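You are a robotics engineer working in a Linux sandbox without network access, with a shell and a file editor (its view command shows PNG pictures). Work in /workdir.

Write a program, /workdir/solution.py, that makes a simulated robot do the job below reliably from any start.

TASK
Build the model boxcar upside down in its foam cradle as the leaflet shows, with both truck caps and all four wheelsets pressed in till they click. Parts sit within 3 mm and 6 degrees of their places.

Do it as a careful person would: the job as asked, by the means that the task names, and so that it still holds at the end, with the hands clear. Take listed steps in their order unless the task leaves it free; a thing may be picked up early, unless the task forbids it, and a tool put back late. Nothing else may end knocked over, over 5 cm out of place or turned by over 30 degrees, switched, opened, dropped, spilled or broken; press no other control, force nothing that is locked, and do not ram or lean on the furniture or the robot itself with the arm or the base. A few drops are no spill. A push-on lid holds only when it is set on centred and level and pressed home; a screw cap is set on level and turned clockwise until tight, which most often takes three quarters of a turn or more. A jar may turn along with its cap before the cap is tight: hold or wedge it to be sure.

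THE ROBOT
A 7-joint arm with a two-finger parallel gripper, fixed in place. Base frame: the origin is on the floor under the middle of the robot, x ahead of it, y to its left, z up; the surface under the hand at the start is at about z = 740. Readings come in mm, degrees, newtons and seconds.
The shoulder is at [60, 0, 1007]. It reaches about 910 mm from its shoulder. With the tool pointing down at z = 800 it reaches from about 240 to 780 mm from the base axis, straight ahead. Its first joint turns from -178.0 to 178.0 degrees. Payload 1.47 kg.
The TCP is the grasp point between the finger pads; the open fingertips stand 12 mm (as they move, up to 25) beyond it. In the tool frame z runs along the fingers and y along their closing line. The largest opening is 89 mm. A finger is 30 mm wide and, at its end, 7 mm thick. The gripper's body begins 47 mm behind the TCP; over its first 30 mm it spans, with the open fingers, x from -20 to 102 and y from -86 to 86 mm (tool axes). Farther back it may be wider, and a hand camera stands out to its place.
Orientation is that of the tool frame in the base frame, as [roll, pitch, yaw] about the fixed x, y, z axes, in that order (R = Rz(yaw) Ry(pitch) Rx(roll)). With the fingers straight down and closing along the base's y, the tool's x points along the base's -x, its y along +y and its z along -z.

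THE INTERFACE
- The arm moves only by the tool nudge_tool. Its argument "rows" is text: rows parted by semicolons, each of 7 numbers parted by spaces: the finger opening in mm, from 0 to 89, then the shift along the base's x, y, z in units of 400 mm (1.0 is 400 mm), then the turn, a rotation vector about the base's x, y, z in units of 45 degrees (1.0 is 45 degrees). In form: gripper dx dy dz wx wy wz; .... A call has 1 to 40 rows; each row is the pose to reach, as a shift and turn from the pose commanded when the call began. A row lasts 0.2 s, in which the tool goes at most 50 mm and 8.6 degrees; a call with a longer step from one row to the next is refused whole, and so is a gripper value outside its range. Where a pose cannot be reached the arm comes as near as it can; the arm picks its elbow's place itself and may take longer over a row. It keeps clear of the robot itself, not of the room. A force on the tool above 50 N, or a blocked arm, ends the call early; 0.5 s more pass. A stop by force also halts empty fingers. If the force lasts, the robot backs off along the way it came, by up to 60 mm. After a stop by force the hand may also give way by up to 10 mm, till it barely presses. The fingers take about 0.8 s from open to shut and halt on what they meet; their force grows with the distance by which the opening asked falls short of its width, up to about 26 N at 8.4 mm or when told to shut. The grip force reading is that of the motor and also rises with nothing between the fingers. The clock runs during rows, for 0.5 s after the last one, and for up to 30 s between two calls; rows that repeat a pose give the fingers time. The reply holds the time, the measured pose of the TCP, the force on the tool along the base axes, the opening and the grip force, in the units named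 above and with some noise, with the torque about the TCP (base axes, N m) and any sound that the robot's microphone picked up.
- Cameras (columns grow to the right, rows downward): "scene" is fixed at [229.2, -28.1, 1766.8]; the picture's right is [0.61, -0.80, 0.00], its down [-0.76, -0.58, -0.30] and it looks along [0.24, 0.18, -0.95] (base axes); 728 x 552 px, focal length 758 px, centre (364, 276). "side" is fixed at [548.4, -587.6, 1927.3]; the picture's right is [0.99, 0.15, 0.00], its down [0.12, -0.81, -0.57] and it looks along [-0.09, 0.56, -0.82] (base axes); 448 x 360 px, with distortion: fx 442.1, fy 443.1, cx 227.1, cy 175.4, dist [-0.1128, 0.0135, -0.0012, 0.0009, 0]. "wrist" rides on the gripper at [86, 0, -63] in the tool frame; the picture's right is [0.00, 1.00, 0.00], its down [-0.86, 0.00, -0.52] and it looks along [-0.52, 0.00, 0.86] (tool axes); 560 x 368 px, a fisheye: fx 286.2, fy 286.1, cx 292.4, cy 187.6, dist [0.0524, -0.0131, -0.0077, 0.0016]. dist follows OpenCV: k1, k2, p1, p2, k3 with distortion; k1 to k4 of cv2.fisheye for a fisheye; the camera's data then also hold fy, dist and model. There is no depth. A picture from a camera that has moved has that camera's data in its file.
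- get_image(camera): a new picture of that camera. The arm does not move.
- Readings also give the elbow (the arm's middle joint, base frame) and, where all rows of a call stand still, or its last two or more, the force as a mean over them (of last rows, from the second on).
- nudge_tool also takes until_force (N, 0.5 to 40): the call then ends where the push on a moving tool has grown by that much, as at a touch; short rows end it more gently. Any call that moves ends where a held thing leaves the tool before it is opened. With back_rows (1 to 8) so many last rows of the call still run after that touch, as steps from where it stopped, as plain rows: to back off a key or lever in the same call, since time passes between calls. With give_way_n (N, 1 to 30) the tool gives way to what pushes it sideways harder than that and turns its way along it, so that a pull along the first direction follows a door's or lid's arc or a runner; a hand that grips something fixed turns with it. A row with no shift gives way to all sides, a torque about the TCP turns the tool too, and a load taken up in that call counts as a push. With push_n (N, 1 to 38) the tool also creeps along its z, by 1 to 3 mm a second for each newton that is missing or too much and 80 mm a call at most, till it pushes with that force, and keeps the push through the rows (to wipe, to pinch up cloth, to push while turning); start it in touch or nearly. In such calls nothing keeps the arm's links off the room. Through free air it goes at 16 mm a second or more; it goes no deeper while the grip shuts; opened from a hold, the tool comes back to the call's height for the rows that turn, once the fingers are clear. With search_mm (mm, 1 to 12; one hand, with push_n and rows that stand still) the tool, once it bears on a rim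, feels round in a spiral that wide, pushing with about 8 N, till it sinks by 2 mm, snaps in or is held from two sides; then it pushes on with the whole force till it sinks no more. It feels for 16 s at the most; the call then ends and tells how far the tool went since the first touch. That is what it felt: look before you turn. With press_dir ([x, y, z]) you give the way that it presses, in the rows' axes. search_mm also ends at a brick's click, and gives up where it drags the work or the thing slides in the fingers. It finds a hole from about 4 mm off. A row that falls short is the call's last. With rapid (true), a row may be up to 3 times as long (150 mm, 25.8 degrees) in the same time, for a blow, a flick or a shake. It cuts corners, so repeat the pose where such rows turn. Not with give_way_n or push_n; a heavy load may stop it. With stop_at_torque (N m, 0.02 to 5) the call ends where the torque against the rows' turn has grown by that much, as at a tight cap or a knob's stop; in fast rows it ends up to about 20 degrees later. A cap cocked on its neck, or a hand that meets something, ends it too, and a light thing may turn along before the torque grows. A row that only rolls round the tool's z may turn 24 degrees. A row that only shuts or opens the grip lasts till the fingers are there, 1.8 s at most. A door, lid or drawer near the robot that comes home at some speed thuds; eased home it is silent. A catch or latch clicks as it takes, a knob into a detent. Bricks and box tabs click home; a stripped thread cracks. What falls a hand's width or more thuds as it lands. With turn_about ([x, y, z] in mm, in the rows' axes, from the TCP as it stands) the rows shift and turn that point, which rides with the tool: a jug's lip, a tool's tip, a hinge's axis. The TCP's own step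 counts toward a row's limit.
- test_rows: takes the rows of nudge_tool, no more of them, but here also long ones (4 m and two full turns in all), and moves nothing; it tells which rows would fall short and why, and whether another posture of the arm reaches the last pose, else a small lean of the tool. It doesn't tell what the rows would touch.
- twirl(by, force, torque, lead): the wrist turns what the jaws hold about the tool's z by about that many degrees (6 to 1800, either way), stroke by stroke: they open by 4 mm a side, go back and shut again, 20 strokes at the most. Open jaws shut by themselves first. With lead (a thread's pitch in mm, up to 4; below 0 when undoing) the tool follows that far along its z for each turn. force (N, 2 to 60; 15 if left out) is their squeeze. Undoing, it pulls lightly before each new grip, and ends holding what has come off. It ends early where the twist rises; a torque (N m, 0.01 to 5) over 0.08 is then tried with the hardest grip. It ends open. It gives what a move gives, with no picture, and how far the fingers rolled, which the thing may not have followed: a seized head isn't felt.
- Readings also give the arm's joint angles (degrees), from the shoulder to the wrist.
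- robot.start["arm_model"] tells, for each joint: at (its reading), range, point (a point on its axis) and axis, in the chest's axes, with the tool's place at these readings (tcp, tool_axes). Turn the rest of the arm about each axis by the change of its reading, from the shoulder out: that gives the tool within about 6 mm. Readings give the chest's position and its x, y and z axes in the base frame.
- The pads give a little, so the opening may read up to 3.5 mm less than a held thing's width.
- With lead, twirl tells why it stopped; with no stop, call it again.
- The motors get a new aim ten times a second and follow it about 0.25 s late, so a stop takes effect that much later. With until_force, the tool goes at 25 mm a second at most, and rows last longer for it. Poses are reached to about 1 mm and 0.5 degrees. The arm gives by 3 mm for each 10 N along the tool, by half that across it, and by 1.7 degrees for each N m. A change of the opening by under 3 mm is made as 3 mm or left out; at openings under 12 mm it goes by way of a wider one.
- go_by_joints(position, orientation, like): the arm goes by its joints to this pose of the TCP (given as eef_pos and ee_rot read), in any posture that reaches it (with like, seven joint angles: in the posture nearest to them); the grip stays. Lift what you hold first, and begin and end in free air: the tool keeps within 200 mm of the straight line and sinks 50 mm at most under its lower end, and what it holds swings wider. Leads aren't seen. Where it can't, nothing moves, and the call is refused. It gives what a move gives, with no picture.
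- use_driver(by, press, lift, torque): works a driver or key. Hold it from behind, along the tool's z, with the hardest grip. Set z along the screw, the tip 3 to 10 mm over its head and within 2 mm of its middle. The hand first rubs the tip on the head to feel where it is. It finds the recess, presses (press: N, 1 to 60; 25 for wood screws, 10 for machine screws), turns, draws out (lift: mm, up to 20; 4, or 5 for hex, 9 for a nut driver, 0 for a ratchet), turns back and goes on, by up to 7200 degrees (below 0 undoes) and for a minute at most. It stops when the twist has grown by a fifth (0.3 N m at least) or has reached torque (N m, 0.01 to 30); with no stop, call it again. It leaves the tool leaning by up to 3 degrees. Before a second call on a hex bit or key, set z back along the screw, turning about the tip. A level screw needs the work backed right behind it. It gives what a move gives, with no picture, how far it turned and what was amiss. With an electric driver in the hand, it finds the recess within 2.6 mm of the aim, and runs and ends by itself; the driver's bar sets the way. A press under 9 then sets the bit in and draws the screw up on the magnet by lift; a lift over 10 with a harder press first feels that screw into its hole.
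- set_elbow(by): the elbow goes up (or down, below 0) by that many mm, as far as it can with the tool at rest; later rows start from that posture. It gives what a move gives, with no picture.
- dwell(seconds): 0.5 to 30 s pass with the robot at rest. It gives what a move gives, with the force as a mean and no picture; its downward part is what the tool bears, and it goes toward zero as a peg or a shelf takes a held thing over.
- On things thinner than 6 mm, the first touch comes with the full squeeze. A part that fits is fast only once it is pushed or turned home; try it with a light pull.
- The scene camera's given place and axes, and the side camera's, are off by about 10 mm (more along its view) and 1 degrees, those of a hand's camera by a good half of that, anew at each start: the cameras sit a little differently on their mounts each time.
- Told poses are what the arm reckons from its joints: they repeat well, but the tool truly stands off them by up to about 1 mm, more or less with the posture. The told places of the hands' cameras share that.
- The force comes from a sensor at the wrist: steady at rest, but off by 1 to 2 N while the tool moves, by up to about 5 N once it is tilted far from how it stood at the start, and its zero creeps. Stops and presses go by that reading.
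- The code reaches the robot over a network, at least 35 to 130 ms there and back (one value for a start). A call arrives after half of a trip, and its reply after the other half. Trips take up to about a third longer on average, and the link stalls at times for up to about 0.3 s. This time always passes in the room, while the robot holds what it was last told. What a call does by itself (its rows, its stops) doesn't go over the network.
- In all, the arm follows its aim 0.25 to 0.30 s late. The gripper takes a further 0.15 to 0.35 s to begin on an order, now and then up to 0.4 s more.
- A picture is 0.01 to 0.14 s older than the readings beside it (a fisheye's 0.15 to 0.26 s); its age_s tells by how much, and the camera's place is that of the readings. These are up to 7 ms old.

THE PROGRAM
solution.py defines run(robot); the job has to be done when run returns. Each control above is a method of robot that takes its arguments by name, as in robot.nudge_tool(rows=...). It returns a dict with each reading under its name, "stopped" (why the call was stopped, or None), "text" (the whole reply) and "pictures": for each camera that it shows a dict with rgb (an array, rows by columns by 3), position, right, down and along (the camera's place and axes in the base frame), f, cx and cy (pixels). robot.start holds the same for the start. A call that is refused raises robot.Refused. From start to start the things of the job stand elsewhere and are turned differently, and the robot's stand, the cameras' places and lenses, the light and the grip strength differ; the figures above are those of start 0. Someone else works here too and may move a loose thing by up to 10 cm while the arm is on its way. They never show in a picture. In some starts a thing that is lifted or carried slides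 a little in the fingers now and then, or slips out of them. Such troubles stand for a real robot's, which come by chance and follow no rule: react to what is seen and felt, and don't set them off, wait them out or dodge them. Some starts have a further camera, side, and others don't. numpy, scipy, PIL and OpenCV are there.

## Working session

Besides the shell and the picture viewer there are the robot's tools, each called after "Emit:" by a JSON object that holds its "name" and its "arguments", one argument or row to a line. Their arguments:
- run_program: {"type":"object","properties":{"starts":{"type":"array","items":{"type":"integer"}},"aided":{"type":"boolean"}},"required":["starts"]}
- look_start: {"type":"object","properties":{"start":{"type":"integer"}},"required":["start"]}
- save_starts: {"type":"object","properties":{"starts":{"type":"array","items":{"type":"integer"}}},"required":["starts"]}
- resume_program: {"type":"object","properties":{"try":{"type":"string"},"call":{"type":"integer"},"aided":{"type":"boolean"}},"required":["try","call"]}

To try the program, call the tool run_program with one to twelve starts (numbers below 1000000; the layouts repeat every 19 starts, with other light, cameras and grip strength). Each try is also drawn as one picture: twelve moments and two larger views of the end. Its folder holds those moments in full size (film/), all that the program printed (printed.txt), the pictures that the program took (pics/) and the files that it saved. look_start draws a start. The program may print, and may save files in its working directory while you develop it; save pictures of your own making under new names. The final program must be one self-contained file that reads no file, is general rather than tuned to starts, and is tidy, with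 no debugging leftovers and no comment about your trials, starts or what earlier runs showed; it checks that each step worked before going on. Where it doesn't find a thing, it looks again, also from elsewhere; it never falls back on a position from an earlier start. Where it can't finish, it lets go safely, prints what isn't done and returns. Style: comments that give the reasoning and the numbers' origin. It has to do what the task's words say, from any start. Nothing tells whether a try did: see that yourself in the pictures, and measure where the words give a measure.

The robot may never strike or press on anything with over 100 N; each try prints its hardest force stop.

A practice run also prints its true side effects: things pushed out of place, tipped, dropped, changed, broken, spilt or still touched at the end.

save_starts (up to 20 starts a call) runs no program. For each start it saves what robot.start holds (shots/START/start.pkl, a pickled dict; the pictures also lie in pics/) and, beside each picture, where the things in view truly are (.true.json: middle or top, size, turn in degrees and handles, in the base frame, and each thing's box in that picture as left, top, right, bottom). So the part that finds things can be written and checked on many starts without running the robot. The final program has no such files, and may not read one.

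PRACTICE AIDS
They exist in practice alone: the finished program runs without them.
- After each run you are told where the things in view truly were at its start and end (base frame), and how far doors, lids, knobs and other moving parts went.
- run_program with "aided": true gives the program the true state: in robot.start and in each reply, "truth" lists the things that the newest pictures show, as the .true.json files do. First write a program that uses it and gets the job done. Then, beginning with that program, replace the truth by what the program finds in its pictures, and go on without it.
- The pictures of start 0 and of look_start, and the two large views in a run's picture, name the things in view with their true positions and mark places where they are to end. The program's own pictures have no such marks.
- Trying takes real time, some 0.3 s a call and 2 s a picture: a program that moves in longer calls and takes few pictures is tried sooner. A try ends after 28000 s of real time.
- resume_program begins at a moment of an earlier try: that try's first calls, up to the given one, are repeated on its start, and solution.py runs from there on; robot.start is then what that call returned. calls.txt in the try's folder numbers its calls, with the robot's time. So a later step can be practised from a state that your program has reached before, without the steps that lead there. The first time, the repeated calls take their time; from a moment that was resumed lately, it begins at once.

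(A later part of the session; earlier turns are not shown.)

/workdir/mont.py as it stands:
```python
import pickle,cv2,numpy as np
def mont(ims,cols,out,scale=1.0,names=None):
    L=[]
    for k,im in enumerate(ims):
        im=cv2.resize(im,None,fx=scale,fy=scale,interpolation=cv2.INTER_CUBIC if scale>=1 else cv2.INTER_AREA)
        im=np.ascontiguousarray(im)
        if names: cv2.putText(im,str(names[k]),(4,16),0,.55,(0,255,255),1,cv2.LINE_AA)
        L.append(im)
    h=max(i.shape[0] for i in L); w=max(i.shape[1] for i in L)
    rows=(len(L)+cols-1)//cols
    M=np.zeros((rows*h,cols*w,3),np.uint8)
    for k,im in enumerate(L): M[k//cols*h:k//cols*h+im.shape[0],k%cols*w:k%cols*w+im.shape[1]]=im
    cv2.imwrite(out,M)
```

View /workdir/v/a.png

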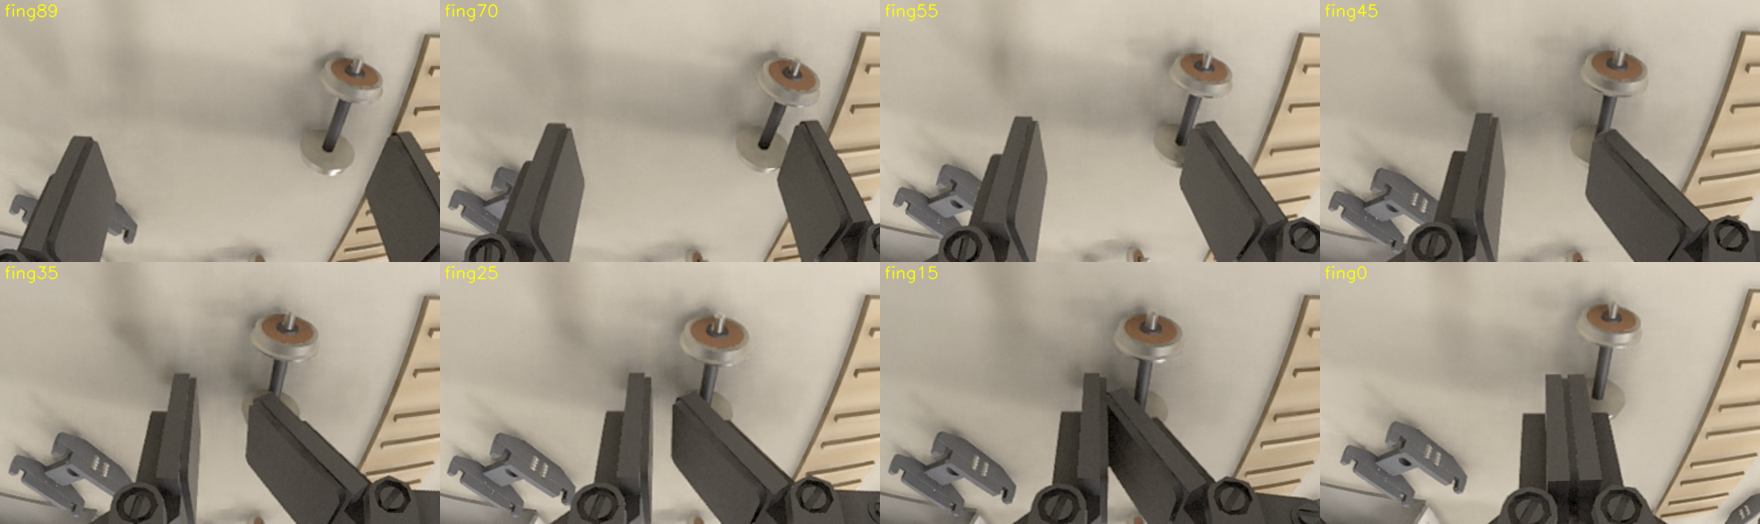

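View /workdir/v/b.png

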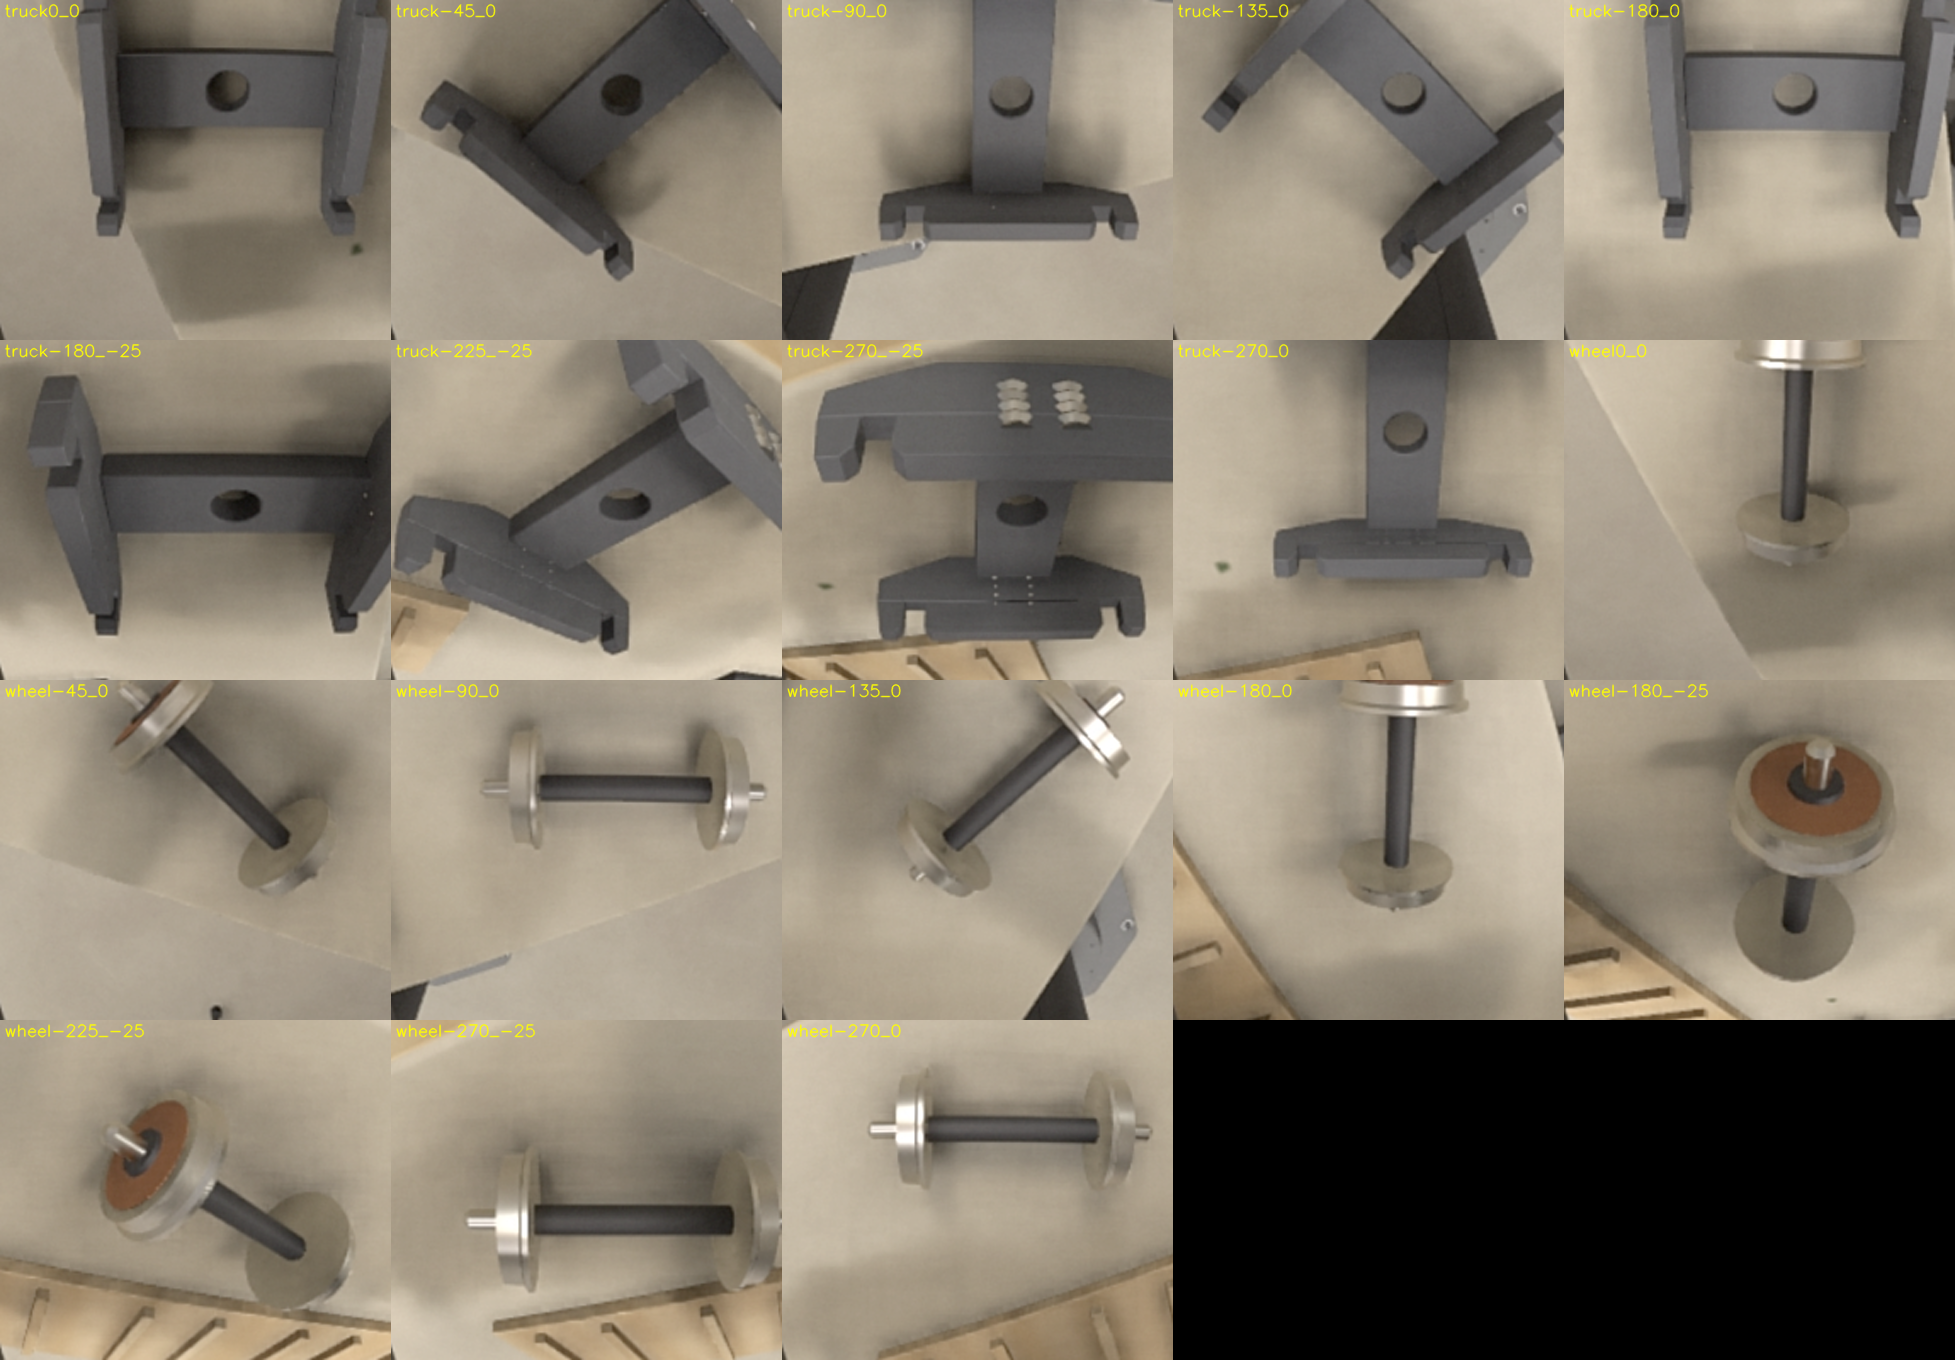

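```bash
cd /workdir; cat > src/a_geom.py <<'E'
import itertools

import cv2
import numpy as np
from scipy.spatial.transform import Rotation


# ---------------------------------------------------------------- poses
# A pose is a 4 x 4 matrix, in mm. Angles are in degrees.

UP = np.array([0.0, 0.0, 1.0])


def pose(place=(0, 0, 0), turn=None):
    T = np.eye(4)
    T[:3, 3] = place
    if turn is not None:
        T[:3, :3] = turn
    return T


def spin(axis, degrees):
    return Rotation.from_euler(axis, degrees, degrees=True).as_matrix()


def flat(x=0.0, y=0.0, z=0.0, yaw=0.0):
    return pose((x, y, z), spin("z", yaw))


def inv(T):
    return pose(-T[:3, :3].T @ T[:3, 3], T[:3, :3].T)


def apply(T, points):
    return np.asarray(points, float) @ T[:3, :3].T + T[:3, 3]


def shifted(T, by):
    return pose(T[:3, 3] + by, T[:3, :3])


def twist(six):
    """The pose for a shift and a rotation vector."""
    return pose(six[:3], Rotation.from_rotvec(six[3:], degrees=True).as_matrix())


def untwist(T):
    return np.r_[T[:3, 3], Rotation.from_matrix(T[:3, :3]).as_rotvec(degrees=True)]


def yaw_of(T):
    return np.degrees(np.arctan2(T[1, 0], T[0, 0]))


def lean_of(T):
    """The angle between a pose's z axis and the vertical."""
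    return np.degrees(np.arccos(np.clip(T[2, 2], -1, 1)))


def wrap(angle, period=360.0):
    return (angle + period / 2) % period - period / 2


def norm(v):
    return np.linalg.norm(v, axis=-1)


def unit(v):
    return v / np.maximum(norm(v), 1e-9)[..., None]


def downward(heading):
    """The tool's axes with the fingers straight down and the camera towards this heading."""
    return spin("z", heading) @ np.diag([1.0, -1.0, -1.0])


E
cat > src/b_shape.py <<'E'
# ---------------------------------------------------------------- shapes

class Solid:
    """Outlines (the first is the outer one, the rest are holes), extruded along an axis.

    An outline is a circle (a, b, radius) or an anticlockwise list of corners, in the two
    other axes. With marked_ends, the ends count as edges also where they meet another solid.
    """

    SKIN = 0.04  # edge points stand off by this much, so that a solid doesn't hide its own edges

    def __init__(self, outlines, axis, lo, hi, marked_ends=False):
        self.outlines, self.lo, self.hi = outlines, min(lo, hi), max(lo, hi)
        self.marked_ends = marked_ends
        self.axes = np.eye(3)[[k for k in range(3) if k != axis] + [axis]]
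        loops = []
        for k, outline in enumerate(outlines):
            if np.ndim(outline) == 1:
                t = np.linspace(0, 2 * np.pi, 24, endpoint=False)
                radius = outline[2] / (np.cos(np.pi / 24) if k else 1)
                outline = np.c_[np.cos(t), np.sin(t)] * radius + outline[:2]
            loops.append(np.array(outline, float))
        self.tails = np.vstack(loops)
        self.sides = np.vstack([np.roll(loop, -1, 0) - loop for loop in loops])
        self.corners = np.array([np.r_[c, h] for c in loops[0] for h in (lo, hi)]) @ self.axes

    def covers(self, q):
        """Which plane points lie within the outlines (even-odd rule)."""
        t = (q[:, 1:] - self.tails[:, 1]) / np.where(self.sides[:, 1] == 0, 1e-12, self.sides[:, 1])
        crossed = (t >= 0) & (t < 1) & (q[:, :1] < self.tails[:, 0] + t * self.sides[:, 0])
        return crossed.sum(1) % 2 == 1

    def contains(self, points):
        q = points @ self.axes.T
        return (q[:, 2] > self.lo) & (q[:, 2] < self.hi) & self.covers(q[:, :2] + 1e-7)

    def hides(self, points, eye):
        """For which points the line of sight from the eye passes through this solid."""
        p = points @ self.axes.T
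        d = self.axes @ eye - p
        d[d == 0] = 1e-9
        t0 = (np.r_[self.tails.min(0), self.lo] - p) / d
        t1 = (np.r_[self.tails.max(0), self.hi] - p) / d
        enter = np.maximum(np.minimum(t0, t1).max(1), 0)
        leave = np.minimum(np.maximum(t0, t1).min(1), 1)
        hit = leave > enter
        if hit.any():
            q = (p + d * enter[:, None])[hit, :2] + 1e-7
            run = (d * (leave - enter)[:, None])[hit, :2]
            gap = self.tails - q[:, None]
            det = run[:, :1] * self.sides[:, 1] - run[:, 1:] * self.sides[:, 0]
            det[det == 0] = 1e-12
            s = (gap[..., 0] * self.sides[:, 1] - gap[..., 1] * self.sides[:, 0]) / det
            t = (gap[..., 0] * run[:, 1:] - gap[..., 1] * run[:, :1]) / det
            cuts = ((s > 0) & (s < 1) & (t >= 0) & (t <= 1)).any(1)
            hit[hit] = cuts | self.covers(q + run / 2)
        return hit

    def heights(self, spacing):
        n = max(1, int((self.hi - self.lo) / spacing + 0.37))
        return self.lo + (self.hi - self.lo) * (np.arange(n) + 0.5) / n

    def edges(self, spacing):
        """Rows of (point, direction, normal of one face, normal of the other) along the edges."""
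        rows = []
        for k, outline in enumerate(self.outlines):
            sign = -1 if k else 1
            if np.ndim(outline) == 1:
                n = max(16, int(2 * np.pi * outline[2] / spacing))
                t = (np.arange(n) + 0.5) * 2 * np.pi / n
                rim = [(outline[:2] + outline[2] * o, sign * o) for o in np.c_[np.cos(t), np.sin(t)]]
            else:
                corners = np.array(outline, float)
                sides = np.roll(corners, -1, 0) - corners
                outs = sign * unit(sides[:, ::-1] * [1, -1])
                rim = []
                for corner, side, out, before in zip(corners, sides, outs, np.roll(outs, 1, 0)):
                    n = int(norm(side) / spacing + 0.37)
                    rim += [(corner + side * (i + 0.5) / n, out) for i in range(n)]
                    if before @ side * sign * sign < -0.3 * norm(side):
                        rows += [(np.r_[corner, h], UP, np.r_[before, 0], np.r_[out, 0])
                                 for h in self.heights(spacing)]
            for (q, out), (h, way) in itertools.product(rim, ((self.lo, -1), (self.hi, 1))):
                if self.marked_ends:
                    h -= way * 3 * self.SKIN
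                rows.append((np.r_[q, h], np.r_[-out[1], out[0], 0], np.r_[out, 0], way * UP))
        return np.array(rows) @ self.axes

    def flanks(self, eye, spacing):
        """Rows as from edges, along the two lines where a round solid turns away from the eye."""
        outline = self.outlines[0]
        if np.ndim(outline) != 1:
            return np.zeros((0, 4, 3))
        to_eye = (self.axes @ eye)[:2] - outline[:2]
        if norm(to_eye) < 1.5 * outline[2]:
            return np.zeros((0, 4, 3))
        rows = []
        for way in (-1, 1):
            t = np.arctan2(to_eye[1], to_eye[0]) + way * np.arccos(outline[2] / norm(to_eye))
            out, round_ = np.array([np.cos(t), np.sin(t), 0]), np.array([-np.sin(t), np.cos(t), 0])
            rows += [(np.r_[outline[:2], h] + outline[2] * out, UP, out + 0.1 * round_, out - 0.1 * round_)
                     for h in self.heights(spacing)]
        return np.array(rows) @ self.axes


def box(x0, x1, y0, y1, z0, z1):
    (x0, x1), (y0, y1) = sorted((x0, x1)), sorted((y0, y1))
    return Solid([[(x0, y0), (x1, y0), (x1, y1), (x0, y1)]], 2, z0, z1)


def oblong(x, y):
    return [(-x, -y), (x, -y), (x, y), (-x, y)]


class Shape:
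    """A rigid thing made of solids. The blanks only hide things: they have no edges to be matched."""

    def __init__(self, solids, spacing=1.2, blanks=()):
        self.solids, self.spacing, self.blanks = solids, spacing, list(blanks)
        self.corners = np.vstack([s.corners for s in solids + self.blanks])
        kept = []
        for solid in solids:
            rows = solid.edges(spacing)
            seam = np.zeros(len(rows), bool)
            for other, (a, b) in itertools.product(solids + self.blanks, ((2, 3), (3, 2))):
                if other is not solid:
                    seam |= other.contains(rows[:, 0] + Solid.SKIN * (2 * rows[:, a] - rows[:, b]))
            kept.append(rows[~seam])
        self.rows = np.vstack(kept)

    def hides(self, points, eye):
        hidden = np.zeros(len(points), bool)
        for solid in self.solids + self.blanks:
            hidden |= solid.hides(points, eye)
        return hidden

    def all_edges(self, eye):
        return np.vstack([self.rows] + [s.flanks(eye, self.spacing) for s in self.solids])

    def seen_edges(self, eye):
        """The edge rows in sight of the eye, and which of them are outline rather than crease."""
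        rows = self.all_edges(eye)
        facing = np.einsum("nkj,nj->nk", rows[:, 2:], eye - rows[:, 0]) > 0
        seen = facing.any(1)
        seen[seen] = ~self.hides(rows[seen, 0] + Solid.SKIN * (rows[seen, 2] + rows[seen, 3]), eye)
        return rows[seen], ~facing[seen].all(1), np.flatnonzero(seen)


E
python3 -c "
import pickle
L=pickle.load(open('runs/004_start0/log.pkl','rb'))
print({k:v for k,v in L[0].items() if k!='rgb'})
from mont import *
a=[d for d in L if d['name'].startswith('cal')]
mont([d['rgb'][:,:,::-1] for d in a],5,'v/a.png',.6,[d['name'] for d in a])
"

```

```text
{'position': array([462.6, 230.7, 993.2]), 'right': array([ 0.7073,  0.7069, -0.0029]), 'down': array([ 0.607 , -0.6051,  0.5152]), 'along': array([ 0.3625, -0.3661, -0.857 ]), 'f': 286.2, 'cx': 292.4, 'cy': 187.6, 'fy': 286.1, 'dist': array([ 0.0524, -0.0131, -0.0077,  0.0016]), 'model': 'fisheye', 'age_s': 0.237, 'name': 'cal0', 'cam': 'wrist', 'tcp': None, 'rot': None, 'width': None, 'truth': None}
```

View /workdir/v/a.png

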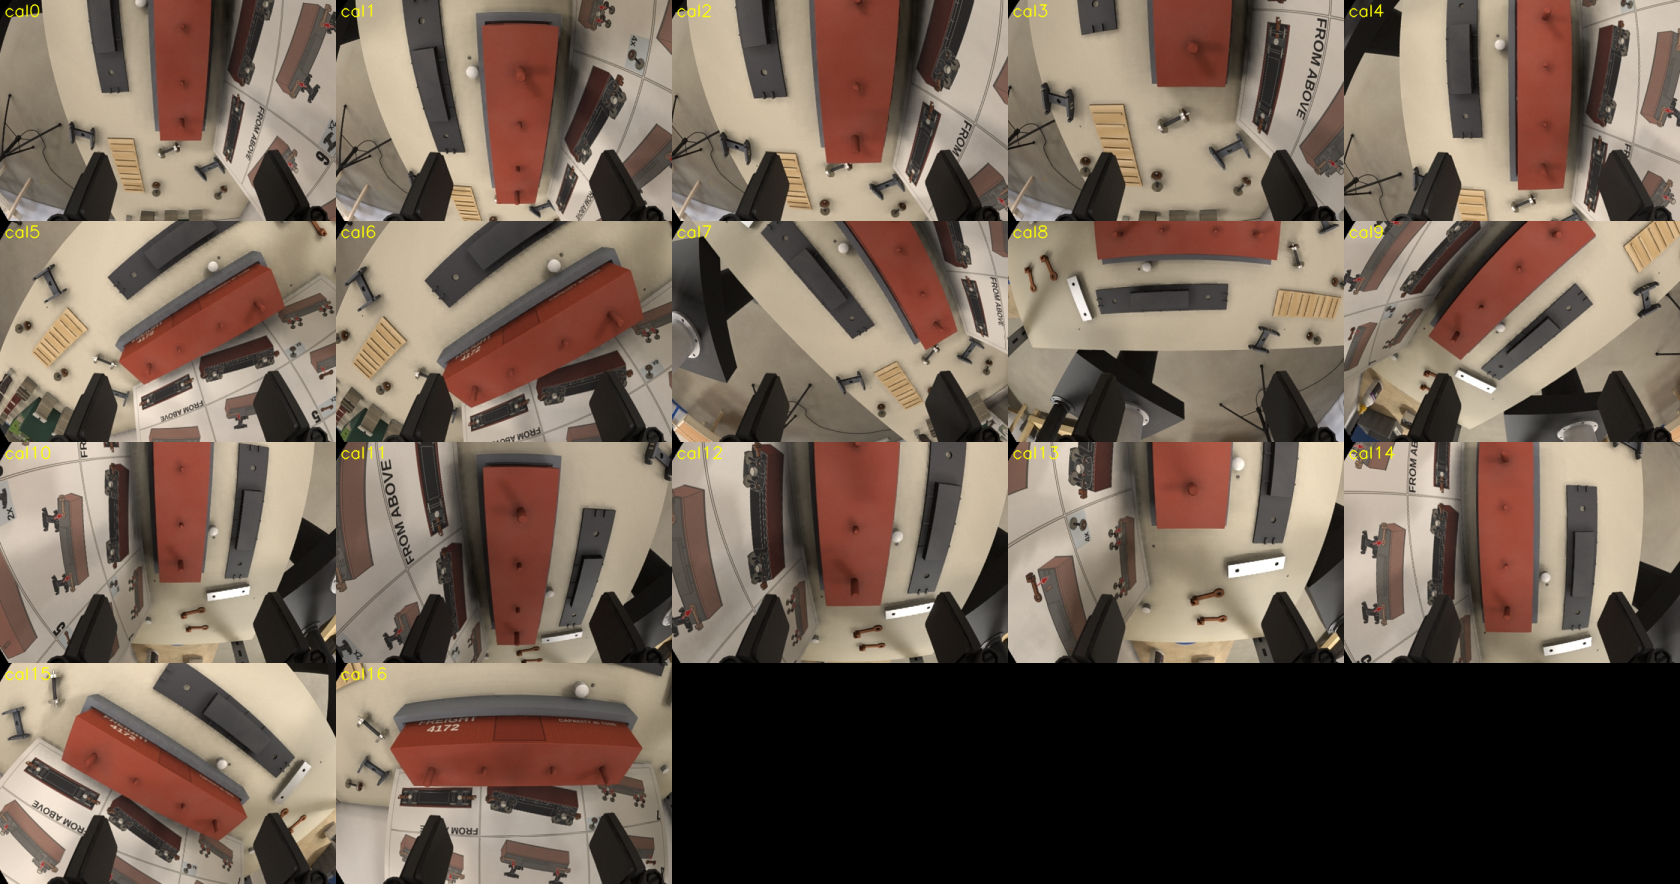

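```bash
cd /workdir; cat > src/d_fit.py <<'E'
# ---------------------------------------------------------------- fitting shapes to pictures

class Guess:
    """A pose to be fitted, with the spread of what is known beforehand (mm and degrees, own axes)."""

    def __init__(self, T, spread):
        self.T, self.prior, self.spread = T.copy(), T.copy(), np.array(spread, float)


def told_pose(picture):
    axes = np.c_[picture["right"], picture["down"], picture["along"]]
    return pose(picture["position"], Rotation.from_matrix(axes).as_matrix())


class View:
    """A picture with its lens, the tool's pose and the opening of the fingers at that moment."""

    def __init__(self, picture, tool, mount, opening=None):
        self.rgb = np.asarray(picture["rgb"], np.float32)[..., :3]
        self.focal = np.array([picture["f"], picture.get("fy", picture["f"])])
        self.centre = np.array([picture["cx"], picture["cy"]])
        self.fisheye = picture.get("model") == "fisheye"
        self.dist = np.array(picture.get("dist", np.zeros(5)), float)
        self.tool, self.mount, self.opening = tool, mount, opening
        self.slack = Guess(np.eye(4), [1e-4] * 6)
        self.tones = cv2.GaussianBlur(np.sqrt(self.rgb + 8) * 16, (0, 0), 0.5)

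    def camera(self):
        return self.tool @ self.slack.T @ self.mount.T

    def project(self, points):
        """Pixels for points in the camera's frame."""
        x, z, k = points[..., :2], points[..., 2:], self.dist
        if self.fisheye:
            t = np.arctan2(norm(x)[..., None], z)
            q = unit(x) * t * (1 + k[0] * t**2 + k[1] * t**4 + k[2] * t**6 + k[3] * t**8)
        else:
            q = x / np.maximum(z, 1e-3)
            r2 = np.minimum(norm(q)[..., None] ** 2, 2.0)
            q = q * (1 + k[0] * r2 + k[1] * r2**2 + k[4] * r2**3)
        return q * self.focal + self.centre

    def pixels(self, points):
        """Pixels for points in the base frame."""
        return self.project(apply(inv(self.camera()), points))

    def framed(self, uv, margin=3):
        height, width = self.rgb.shape[:2]
        inside = (uv >= margin).all(-1) & (uv <= np.array([width, height]) - 1 - margin).all(-1)
        # The fisheye's corners are black from about 1.05 focal lengths out.
        return inside & (norm((uv - self.centre) / self.focal) < 1.0)


def sample(image, uv):
    """Bilinear samples of a picture at an array of pixels."""
    x = np.clip(uv[..., 0], 0, image.shape[1] - 1.001)
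    y = np.clip(uv[..., 1], 0, image.shape[0] - 1.001)
    i, j = y.astype(int), x.astype(int)
    a, b = (y - i)[..., None], (x - j)[..., None]
    return ((image[i, j] * (1 - b) + image[i, j + 1] * b) * (1 - a)
            + (image[i + 1, j] * (1 - b) + image[i + 1, j + 1] * b) * a)


class Sighting:
    """One shape in one view. Its guess is in the tool's frame if it is held, else in the base frame.

    The screens are other sightings in that view which may stand in front of it.
    """

    def __init__(self, view, shape, guess, held=False, screens=(), offset=np.eye(4)):
        self.view, self.shape, self.guess, self.held = view, shape, guess, held
        self.screens, self.offset = list(screens), offset

    def in_camera(self):
        camera = self.view.mount.T if self.held else self.view.camera()
        return inv(camera) @ self.guess.T @ self.offset

    def outline(self):
        """Finds the edge points in sight, their pixels, and the outward normals in the picture."""
        view, T = self.view, self.in_camera()
        rows, outer, self.index = self.shape.seen_edges(inv(T)[:3, 3])
        points = apply(T, rows[:, 0])
        uv = view.project(points)
        seen = view.framed(uv) & (points[:, 2] > 10)
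        screens = [(s.shape, s.in_camera()) for s in self.screens]
        if view.opening is not None and not isinstance(self.shape, Pad):
            screens.append((finger_screen(round(view.opening)), inv(view.mount.T)))
        for shape, S in screens:
            seen[seen] = ~shape.hides(apply(inv(S), points[seen]), inv(S)[:3, 3])
        rows, points, self.uv = rows[seen], points[seen], uv[seen]
        self.points, self.outer, self.index = rows[:, 0], outer[seen], self.index[seen]
        along = view.project(points + 0.1 * rows[:, 1] @ T[:3, :3].T) - self.uv
        outward = view.project(points + 0.1 * (rows[:, 2] + rows[:, 3]) @ T[:3, :3].T) - self.uv
        self.normals = unit(along[:, ::-1] * [1, -1])
        self.normals *= np.where((self.normals * outward).sum(1) < 0, -1, 1)[:, None]
        # Points that crowd on one pixel (far or foreshortened edges) share a single vote.
        self.share = np.minimum(1.0, norm(along) * 10 * self.shape.spacing / 2)
        return self

    def contrast(self, steps):
        """The change of colour per pixel across each edge point, at these distances from it."""
        uv = self.uv[:, None] + self.normals[:, None] * steps[:, None]
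        across = self.normals[:, None] * 0.5
        along = across[..., ::-1] * [2, -2]
        change = sum(sample(self.view.tones, uv + k * along + across)
                     - sample(self.view.tones, uv + k * along - across) for k in (-1, 0, 1))
        return norm(change) / 3

    def match(self, reach):
        """Pairs each edge point with the likeliest edge in the picture within so many pixels."""
        self.outline()
        steps = np.arange(-np.ceil(reach) - 1, np.ceil(reach) + 1.1, 0.5)
        c = self.contrast(steps)
        peaks = (c[:, 1:-1] >= c[:, :-2]) & (c[:, 1:-1] > c[:, 2:])
        k = 1 + np.argmax(peaks * np.sqrt(c[:, 1:-1]) * np.exp(-(steps[1:-1] / reach) ** 2), axis=1)
        i = np.arange(len(k))
        before, peak, after = c[i, k - 1], c[i, k], c[i, k + 1]
        self.gaps = steps[k] + 0.25 * np.clip((after - before) / (2 * peak - before - after + 1e-6), -1, 1)
        self.targets = self.uv + self.normals * self.gaps[:, None]
        # Grain and soft shadows change by up to 3 levels a pixel, true edges by 6 and more.
        self.strength = peaks.any(1) * peak**4 / (peak**4 + 5.0**4)
        self.weights = self.strength * self.share * np.where(self.outer, 1.0, 0.3)

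    def equations(self, scale):
        """The residuals, their robust weights, and their slopes by each guess that they depend on."""
        view, T = self.view, self.in_camera()
        points = apply(T, self.points)
        uv = view.project(points)
        residuals = ((self.targets - uv) * self.normals).sum(1)
        slope = np.stack([((view.project(points + 0.01 * e) - uv) * self.normals).sum(1) * 100
                          for e in np.eye(3)], axis=1)

        def by_twist(frame):
            g = slope @ frame[:3, :3]
            return np.c_[g, np.radians(np.cross(apply(inv(frame), points), g))]

        slopes = {self.guess: by_twist(T @ inv(self.offset)), view.mount: -by_twist(np.eye(4))}
        if not self.held:
            slopes[view.slack] = -by_twist(inv(view.mount.T))
        return residuals, self.weights / (1 + (residuals / scale) ** 2) ** 2, slopes

    def agreement(self):
        """The share of the outline that lies within about a pixel of an edge in the picture."""
        self.match(1.5)
        votes = self.share * self.outer
        return (votes * self.strength * np.exp(-self.gaps**2 / 2)).sum() / max(votes.sum(), 8.0)


def fit(sightings, guesses, reaches=(5, 3, 2, 1.5, 1.5)):
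    """Moves the guesses till the shapes lie on their edges: Gauss-Newton with a shrinking search."""
    at = {g: slice(6 * k, 6 * k + 6) for k, g in enumerate(guesses)}
    for reach in reaches:
        for sighting in sightings:
            sighting.match(reach)
        for _ in range(3):
            H = np.diag(np.concatenate([g.spread**-2.0 for g in guesses]))
            b = H @ np.concatenate([untwist(inv(g.T) @ g.prior) for g in guesses])
            for sighting in sightings:
                residuals, weights, slopes = sighting.equations(0.8 * reach)
                slopes = {g: J for g, J in slopes.items() if g in at}
                for g, J in slopes.items():
                    b[at[g]] += J.T @ (weights * residuals)
                    for h, K in slopes.items():
                        H[at[g], at[h]] += J.T @ (K * weights[:, None])
            step = np.linalg.solve(H, b)
            for g in guesses:
                g.T = g.T @ twist(step[at[g]])
    return np.sqrt(np.diag(np.linalg.inv(H))).reshape(-1, 6)


E
cat > src/c_parts.py <<'E'
import functools
def tip_length(opening):
    return np.sqrt(55.0**2 - (opening / 2 - 9.0) ** 2) - 30.0
class Pad(Shape):
    pass
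@functools.lru_cache(None)
def finger_screen(opening):
    tip, y = tip_length(opening), opening / 2
    return Shape([box(-16, 16, s * (y - 0.5), s * (y + 8), tip - 60, tip + 1) for s in (-1, 1)]
                 + [box(-16, 16, s * (y + 7), s * (y + 14), tip - 60, tip - 12) for s in (-1, 1)]
                 + [box(-20, 20, s * (y), s * (y + 35), tip - 70, tip - 35) for s in (-1, 1)], spacing=50)
E
cat > dev.py <<'E'
import pickle,sys,glob
ns={}
def load(files='a_geom b_shape c_parts d_fit'):
    src=''.join(open(f'/workdir/src/{f}.py').read() for f in files.split())
    open('/workdir/_lib.py','w').write(src)
load()
from _lib import *
from mont import mont
def mount_of(start):
    T=pose(start['eef_pos'],Rotation.from_euler('xyz',start['ee_rot'],degrees=True).as_matrix())
    return inv(T)@told_pose(start['pictures']['wrist'])
def draw(sightings,scale=3,gamma=.7,crop=True,margin=15):
    v=sightings[0].view
    im=np.clip(255*(v.rgb/255)**gamma,0,255).astype('uint8')[:,:,::-1]
    im=cv2.resize(im,None,fx=scale,fy=scale,interpolation=cv2.INTER_CUBIC)
    U=[]
    for s in sightings:
        s.outline(); U.append(s.uv)
        for q,o in zip(s.uv,s.outer):
            cv2.circle(im,tuple((((q+.5)*scale-.5)*16).astype(int).tolist()),12,(0,255,0) if o else (255,255,0),-1,cv2.LINE_AA,4)
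    U=np.vstack(U)
    if crop and len(U):
        a=np.maximum(U.min(0)-margin,0); b=U.max(0)+margin
        im=im[int(a[1]*scale):int(b[1]*scale),int(a[0]*scale):int(b[0]*scale)]
    return im
def shapefit(make,par,free,sightings,guesses,reaches=(4,3,2,1.5,1.5,1.2),sp=1.0):
    """joint fit of shape parameters and poses"""
    par=dict(par); p0=dict(par)
    at={g:slice(6*k,6*k+6) for k,g in enumerate(guesses)}; n=6*len(guesses); m=len(free)
    for reach in reaches:
        sh=make(**par); shs=[make(**{**par,k:par[k]+1e-4}) for k in free]
        H=np.diag(np.concatenate([g.spread**-2.0 for g in guesses]+[np.ones(m)/sp**2]))
        b=H@np.concatenate([untwist(inv(g.T)@g.prior) for g in guesses]+[[p0[k]-par[k] for k in free]])
        R=[]
        for s in sightings:
            mine=getattr(s,'vary',True)
            if mine: s.shape=sh
            s.match(reach)
            r,w,sl=s.equations(.8*reach)
            J=np.zeros((len(r),n+m))
            for g,K in sl.items():
                if g in at: J[:,at[g]]=K
            T=s.in_camera(); eye=inv(T)[:3,3]
            if mine:
              for j,s2 in enumerate(shs):
                E=s2.all_edges(eye)
                if len(E)!=len(sh.all_edges(eye)): print('count',free[j]); continue
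                J[:,n+j]=((s.view.project(apply(T,E[s.index,0]))-s.uv)*s.normals).sum(1)*1e4
            H+=J.T@(J*w[:,None]); b+=J.T@(w*r); R.append((r,w))
        d=np.linalg.solve(H,b)
        for g in guesses: g.T=g.T@twist(d[at[g]])
        for j,k in enumerate(free): par[k]+=d[n+j]
    sd=np.sqrt(np.diag(np.linalg.inv(H)))
    r=np.concatenate([x[0] for x in R]); w=np.concatenate([x[1] for x in R])
    print('rms',np.sqrt((r*r*w).sum()/w.sum()).round(3),' '.join('%s=%.2f(%.2f)'%(k,par[k],sd[n+j]) for j,k in enumerate(free)))
    sh=make(**par)
    for s in sightings:
        if getattr(s,'vary',True): s.shape=sh
    return par
np.set_printoptions(precision=2,suppress=True,linewidth=180)
E
cat > m1.py <<'E'
from dev import *
st=pickle.load(open('shots/0/start.pkl','rb'))
M0=mount_of(st); print(M0)
L=pickle.load(open('runs/004_start0/log.pkl','rb'))+pickle.load(open('runs/003_start0/log.pkl','rb'))
mount=Guess(M0,[5,5,5,.6,.6,.6])
def body(L=114,W=28,px=80,pr=3,ph=17,qx=32,qr=2.3,qh=6,cl=122,cw=36,ch=-36):
    return Shape([box(-L,L,-W,W,ch,0)]+[Solid([(s*px,0,pr)],2,0,ph) for s in(-1,1)]+[Solid([(s*qx,0,qr)],2,0,qh) for s in(-1,1)],spacing=1.5,blanks=[box(-cl,cl,-cw,cw,-66,ch+.01)])
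P=dict(L=114,W=28,px=80,pr=3,ph=17,qx=32,qr=2.3,qh=6)
g=Guess(flat(495,198,806,-45),[3,3,3,.01,.01,1])
V=[View(d,told_pose(d)@inv(M0),mount,89) for d in L if d['name'].startswith(('cal','body','leaf','survey-'))]
sh=body(**P)
S=[Sighting(v,sh,g) for v in V]
import time;t=time.time()
fit(S,[g,mount],(16,12,8,6,4,3,2)); print(time.time()-t)
print(untwist(inv(M0)@mount.T),mount.T[:3,3],g.T[:3,3],yaw_of(g.T),[round(s.agreement(),2) for s in S])
for v in V: v.slack.spread=np.array([.4,.4,.4,.05,.05,.05])
P=shapefit(body,P,list(P),S,[g,mount]+[v.slack for v in V])
print(untwist(inv(M0)@mount.T),mount.T[:3,3],g.T[:3,3],yaw_of(g.T),[round(s.agreement(),2) for s in S])
for v in V: print(untwist(v.slack.T))
pickle.dump((M0,mount.T,g.T),open('cal0.pkl','wb'))
mont([draw([S[k]],2,crop=False) for k in (1,16,19,24)],2,'v/a.png',.8)
E
python3 m1.py
```

```text
[[  0.    -0.86  -0.52  86.5 ]
 [  1.     0.     0.     0.5 ]
 [  0.    -0.52   0.86 -63.4 ]
 [  0.     0.     0.     1.  ]]
2.5495848655700684
[-6.84  1.57 11.65  0.09  0.17  0.32] [ 79.13  -6.34 -54.24] [494.53 198.31 804.48] -45.180685569675035 [np.float64(0.68), np.float64(0.87), np.float64(0.81), np.float64(0.9), np.float64(0.85), np.float64(0.81), np.float64(0.79), np.float64(0.7), np.float64(0.79), np.float64(0.73), np.float64(0.89), np.float64(0.68), np.float64(0.86), np.float64(0.86), np.float64(0.48), np.float64(0.8), np.float64(0.77), np.float64(0.82), np.float64(0.79), np.float64(0.79), np.float64(0.56), np.float64(0.75), np.float64(0.57), np.float64(0.66), np.float64(0.72), np.float64(0.81), np.float64(0.83), np.float64(0.55), np.float64(0.75), np.float64(0.8)]
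rms 0.271 L=114.04(0.11) W=28.05(0.03) px=80.18(0.08) pr=3.50(0.02) ph=18.19(0.09) qx=30.79(0.06) qr=2.03(0.04) qh=6.02(0.11)
[-6.8   1.71 11.99  0.21  0.15  0.27] [ 78.84  -6.3  -54.03] [494.67 198.23 803.89] -45.09697372403657 [np.float64(0.92), np.float64(0.89), np.float64(0.9), np.float64(0.93), np.float64(0.89), np.float64(0.89), np.float64(0.87), np.float64(0.9), np.float64(0.86), np.float64(0.81), np.float64(0.92), np.float64(0.85), np.float64(0.93), np.float64(0.95), np.float64(0.91), np.float64(0.85), np.float64(0.86), np.float64(0.87), np.float64(0.81), np.float64(0.85), np.float64(0.89), np.float64(0.86), np.float64(0.87), np.float64(0.88), np.float64(0.91), np.float64(0.92), np.float64(0.9), np.float64(0.86), np.float64(0.93), np.float64(0.88)]
[-0.6  -0.4  -0.11  0.01 -0.03  0.02]
[-0.2  -0.06 -0.17 -0.01  0.02 -0.01]
[ 0.28  0.18 -0.28 -0.01  0.02  0.03]
[ 0.21  0.25 -0.3  -0.01  0.01  0.  ]
[ 0.1   0.01 -0.5  -0.01 -0.    0.01]
[ 0.14  0.21 -0.34  0.02 -0.01 -0.03]
[-0.17 -0.04 -0.02  0.01  0.    0.  ]
[ 0.41  0.29 -0.22 -0.01  0.03  0.05]
[-0.36  0.19 -0.23 -0.02 -0.01  0.1 ]
[-0.18 -0.11  1.01  0.04 -0.04 -0.11]
[-0.24  0.03 -0.16  0.   -0.01 -0.  ]
[-0.85 -0.47  0.86  0.03 -0.09 -0.09]
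[ 0.02  0.1   0.59  0.01 -0.02 -0.03]
[ 0.17 -0.04 -0.08 -0.    0.01  0.01]
[ 0.29  0.81 -0.54 -0.05 -0.01  0.1 ]
[ 0.02  0.21 -0.04 -0.02  0.    0.  ]
[ 0.01 -0.21 -0.12 -0.01  0.01  0.04]
[-0.12  0.3  -0.37 -0.02 -0.04 -0.02]
[-0.56 -0.12 -0.21  0.   -0.03  0.03]
[ 0.24 -0.11 -0.09  0.02  0.01 -0.  ]
[-0.4   0.27 -0.08 -0.    0.   -0.01]
[ 0.45  0.05  0.07 -0.    0.02 -0.02]
[ 0.21 -0.51  0.76 -0.    0.06  0.03]
[-0.31 -0.65 -0.11  0.01 -0.01 -0.03]
[ 0.08 -0.33  0.71  0.03  0.01 -0.02]
[-0.36 -0.31 -0.37  0.   -0.    0.02]
[-0.02 -0.22  0.11 -0.   -0.   -0.  ]
[ 0.44  0.48  0.1  -0.    0.06 -0.05]
[ 1.    0.02  0.27  0.    0.02 -0.04]
[ 0.26  0.14 -0.11 -0.01  0.02  0.  ]
```

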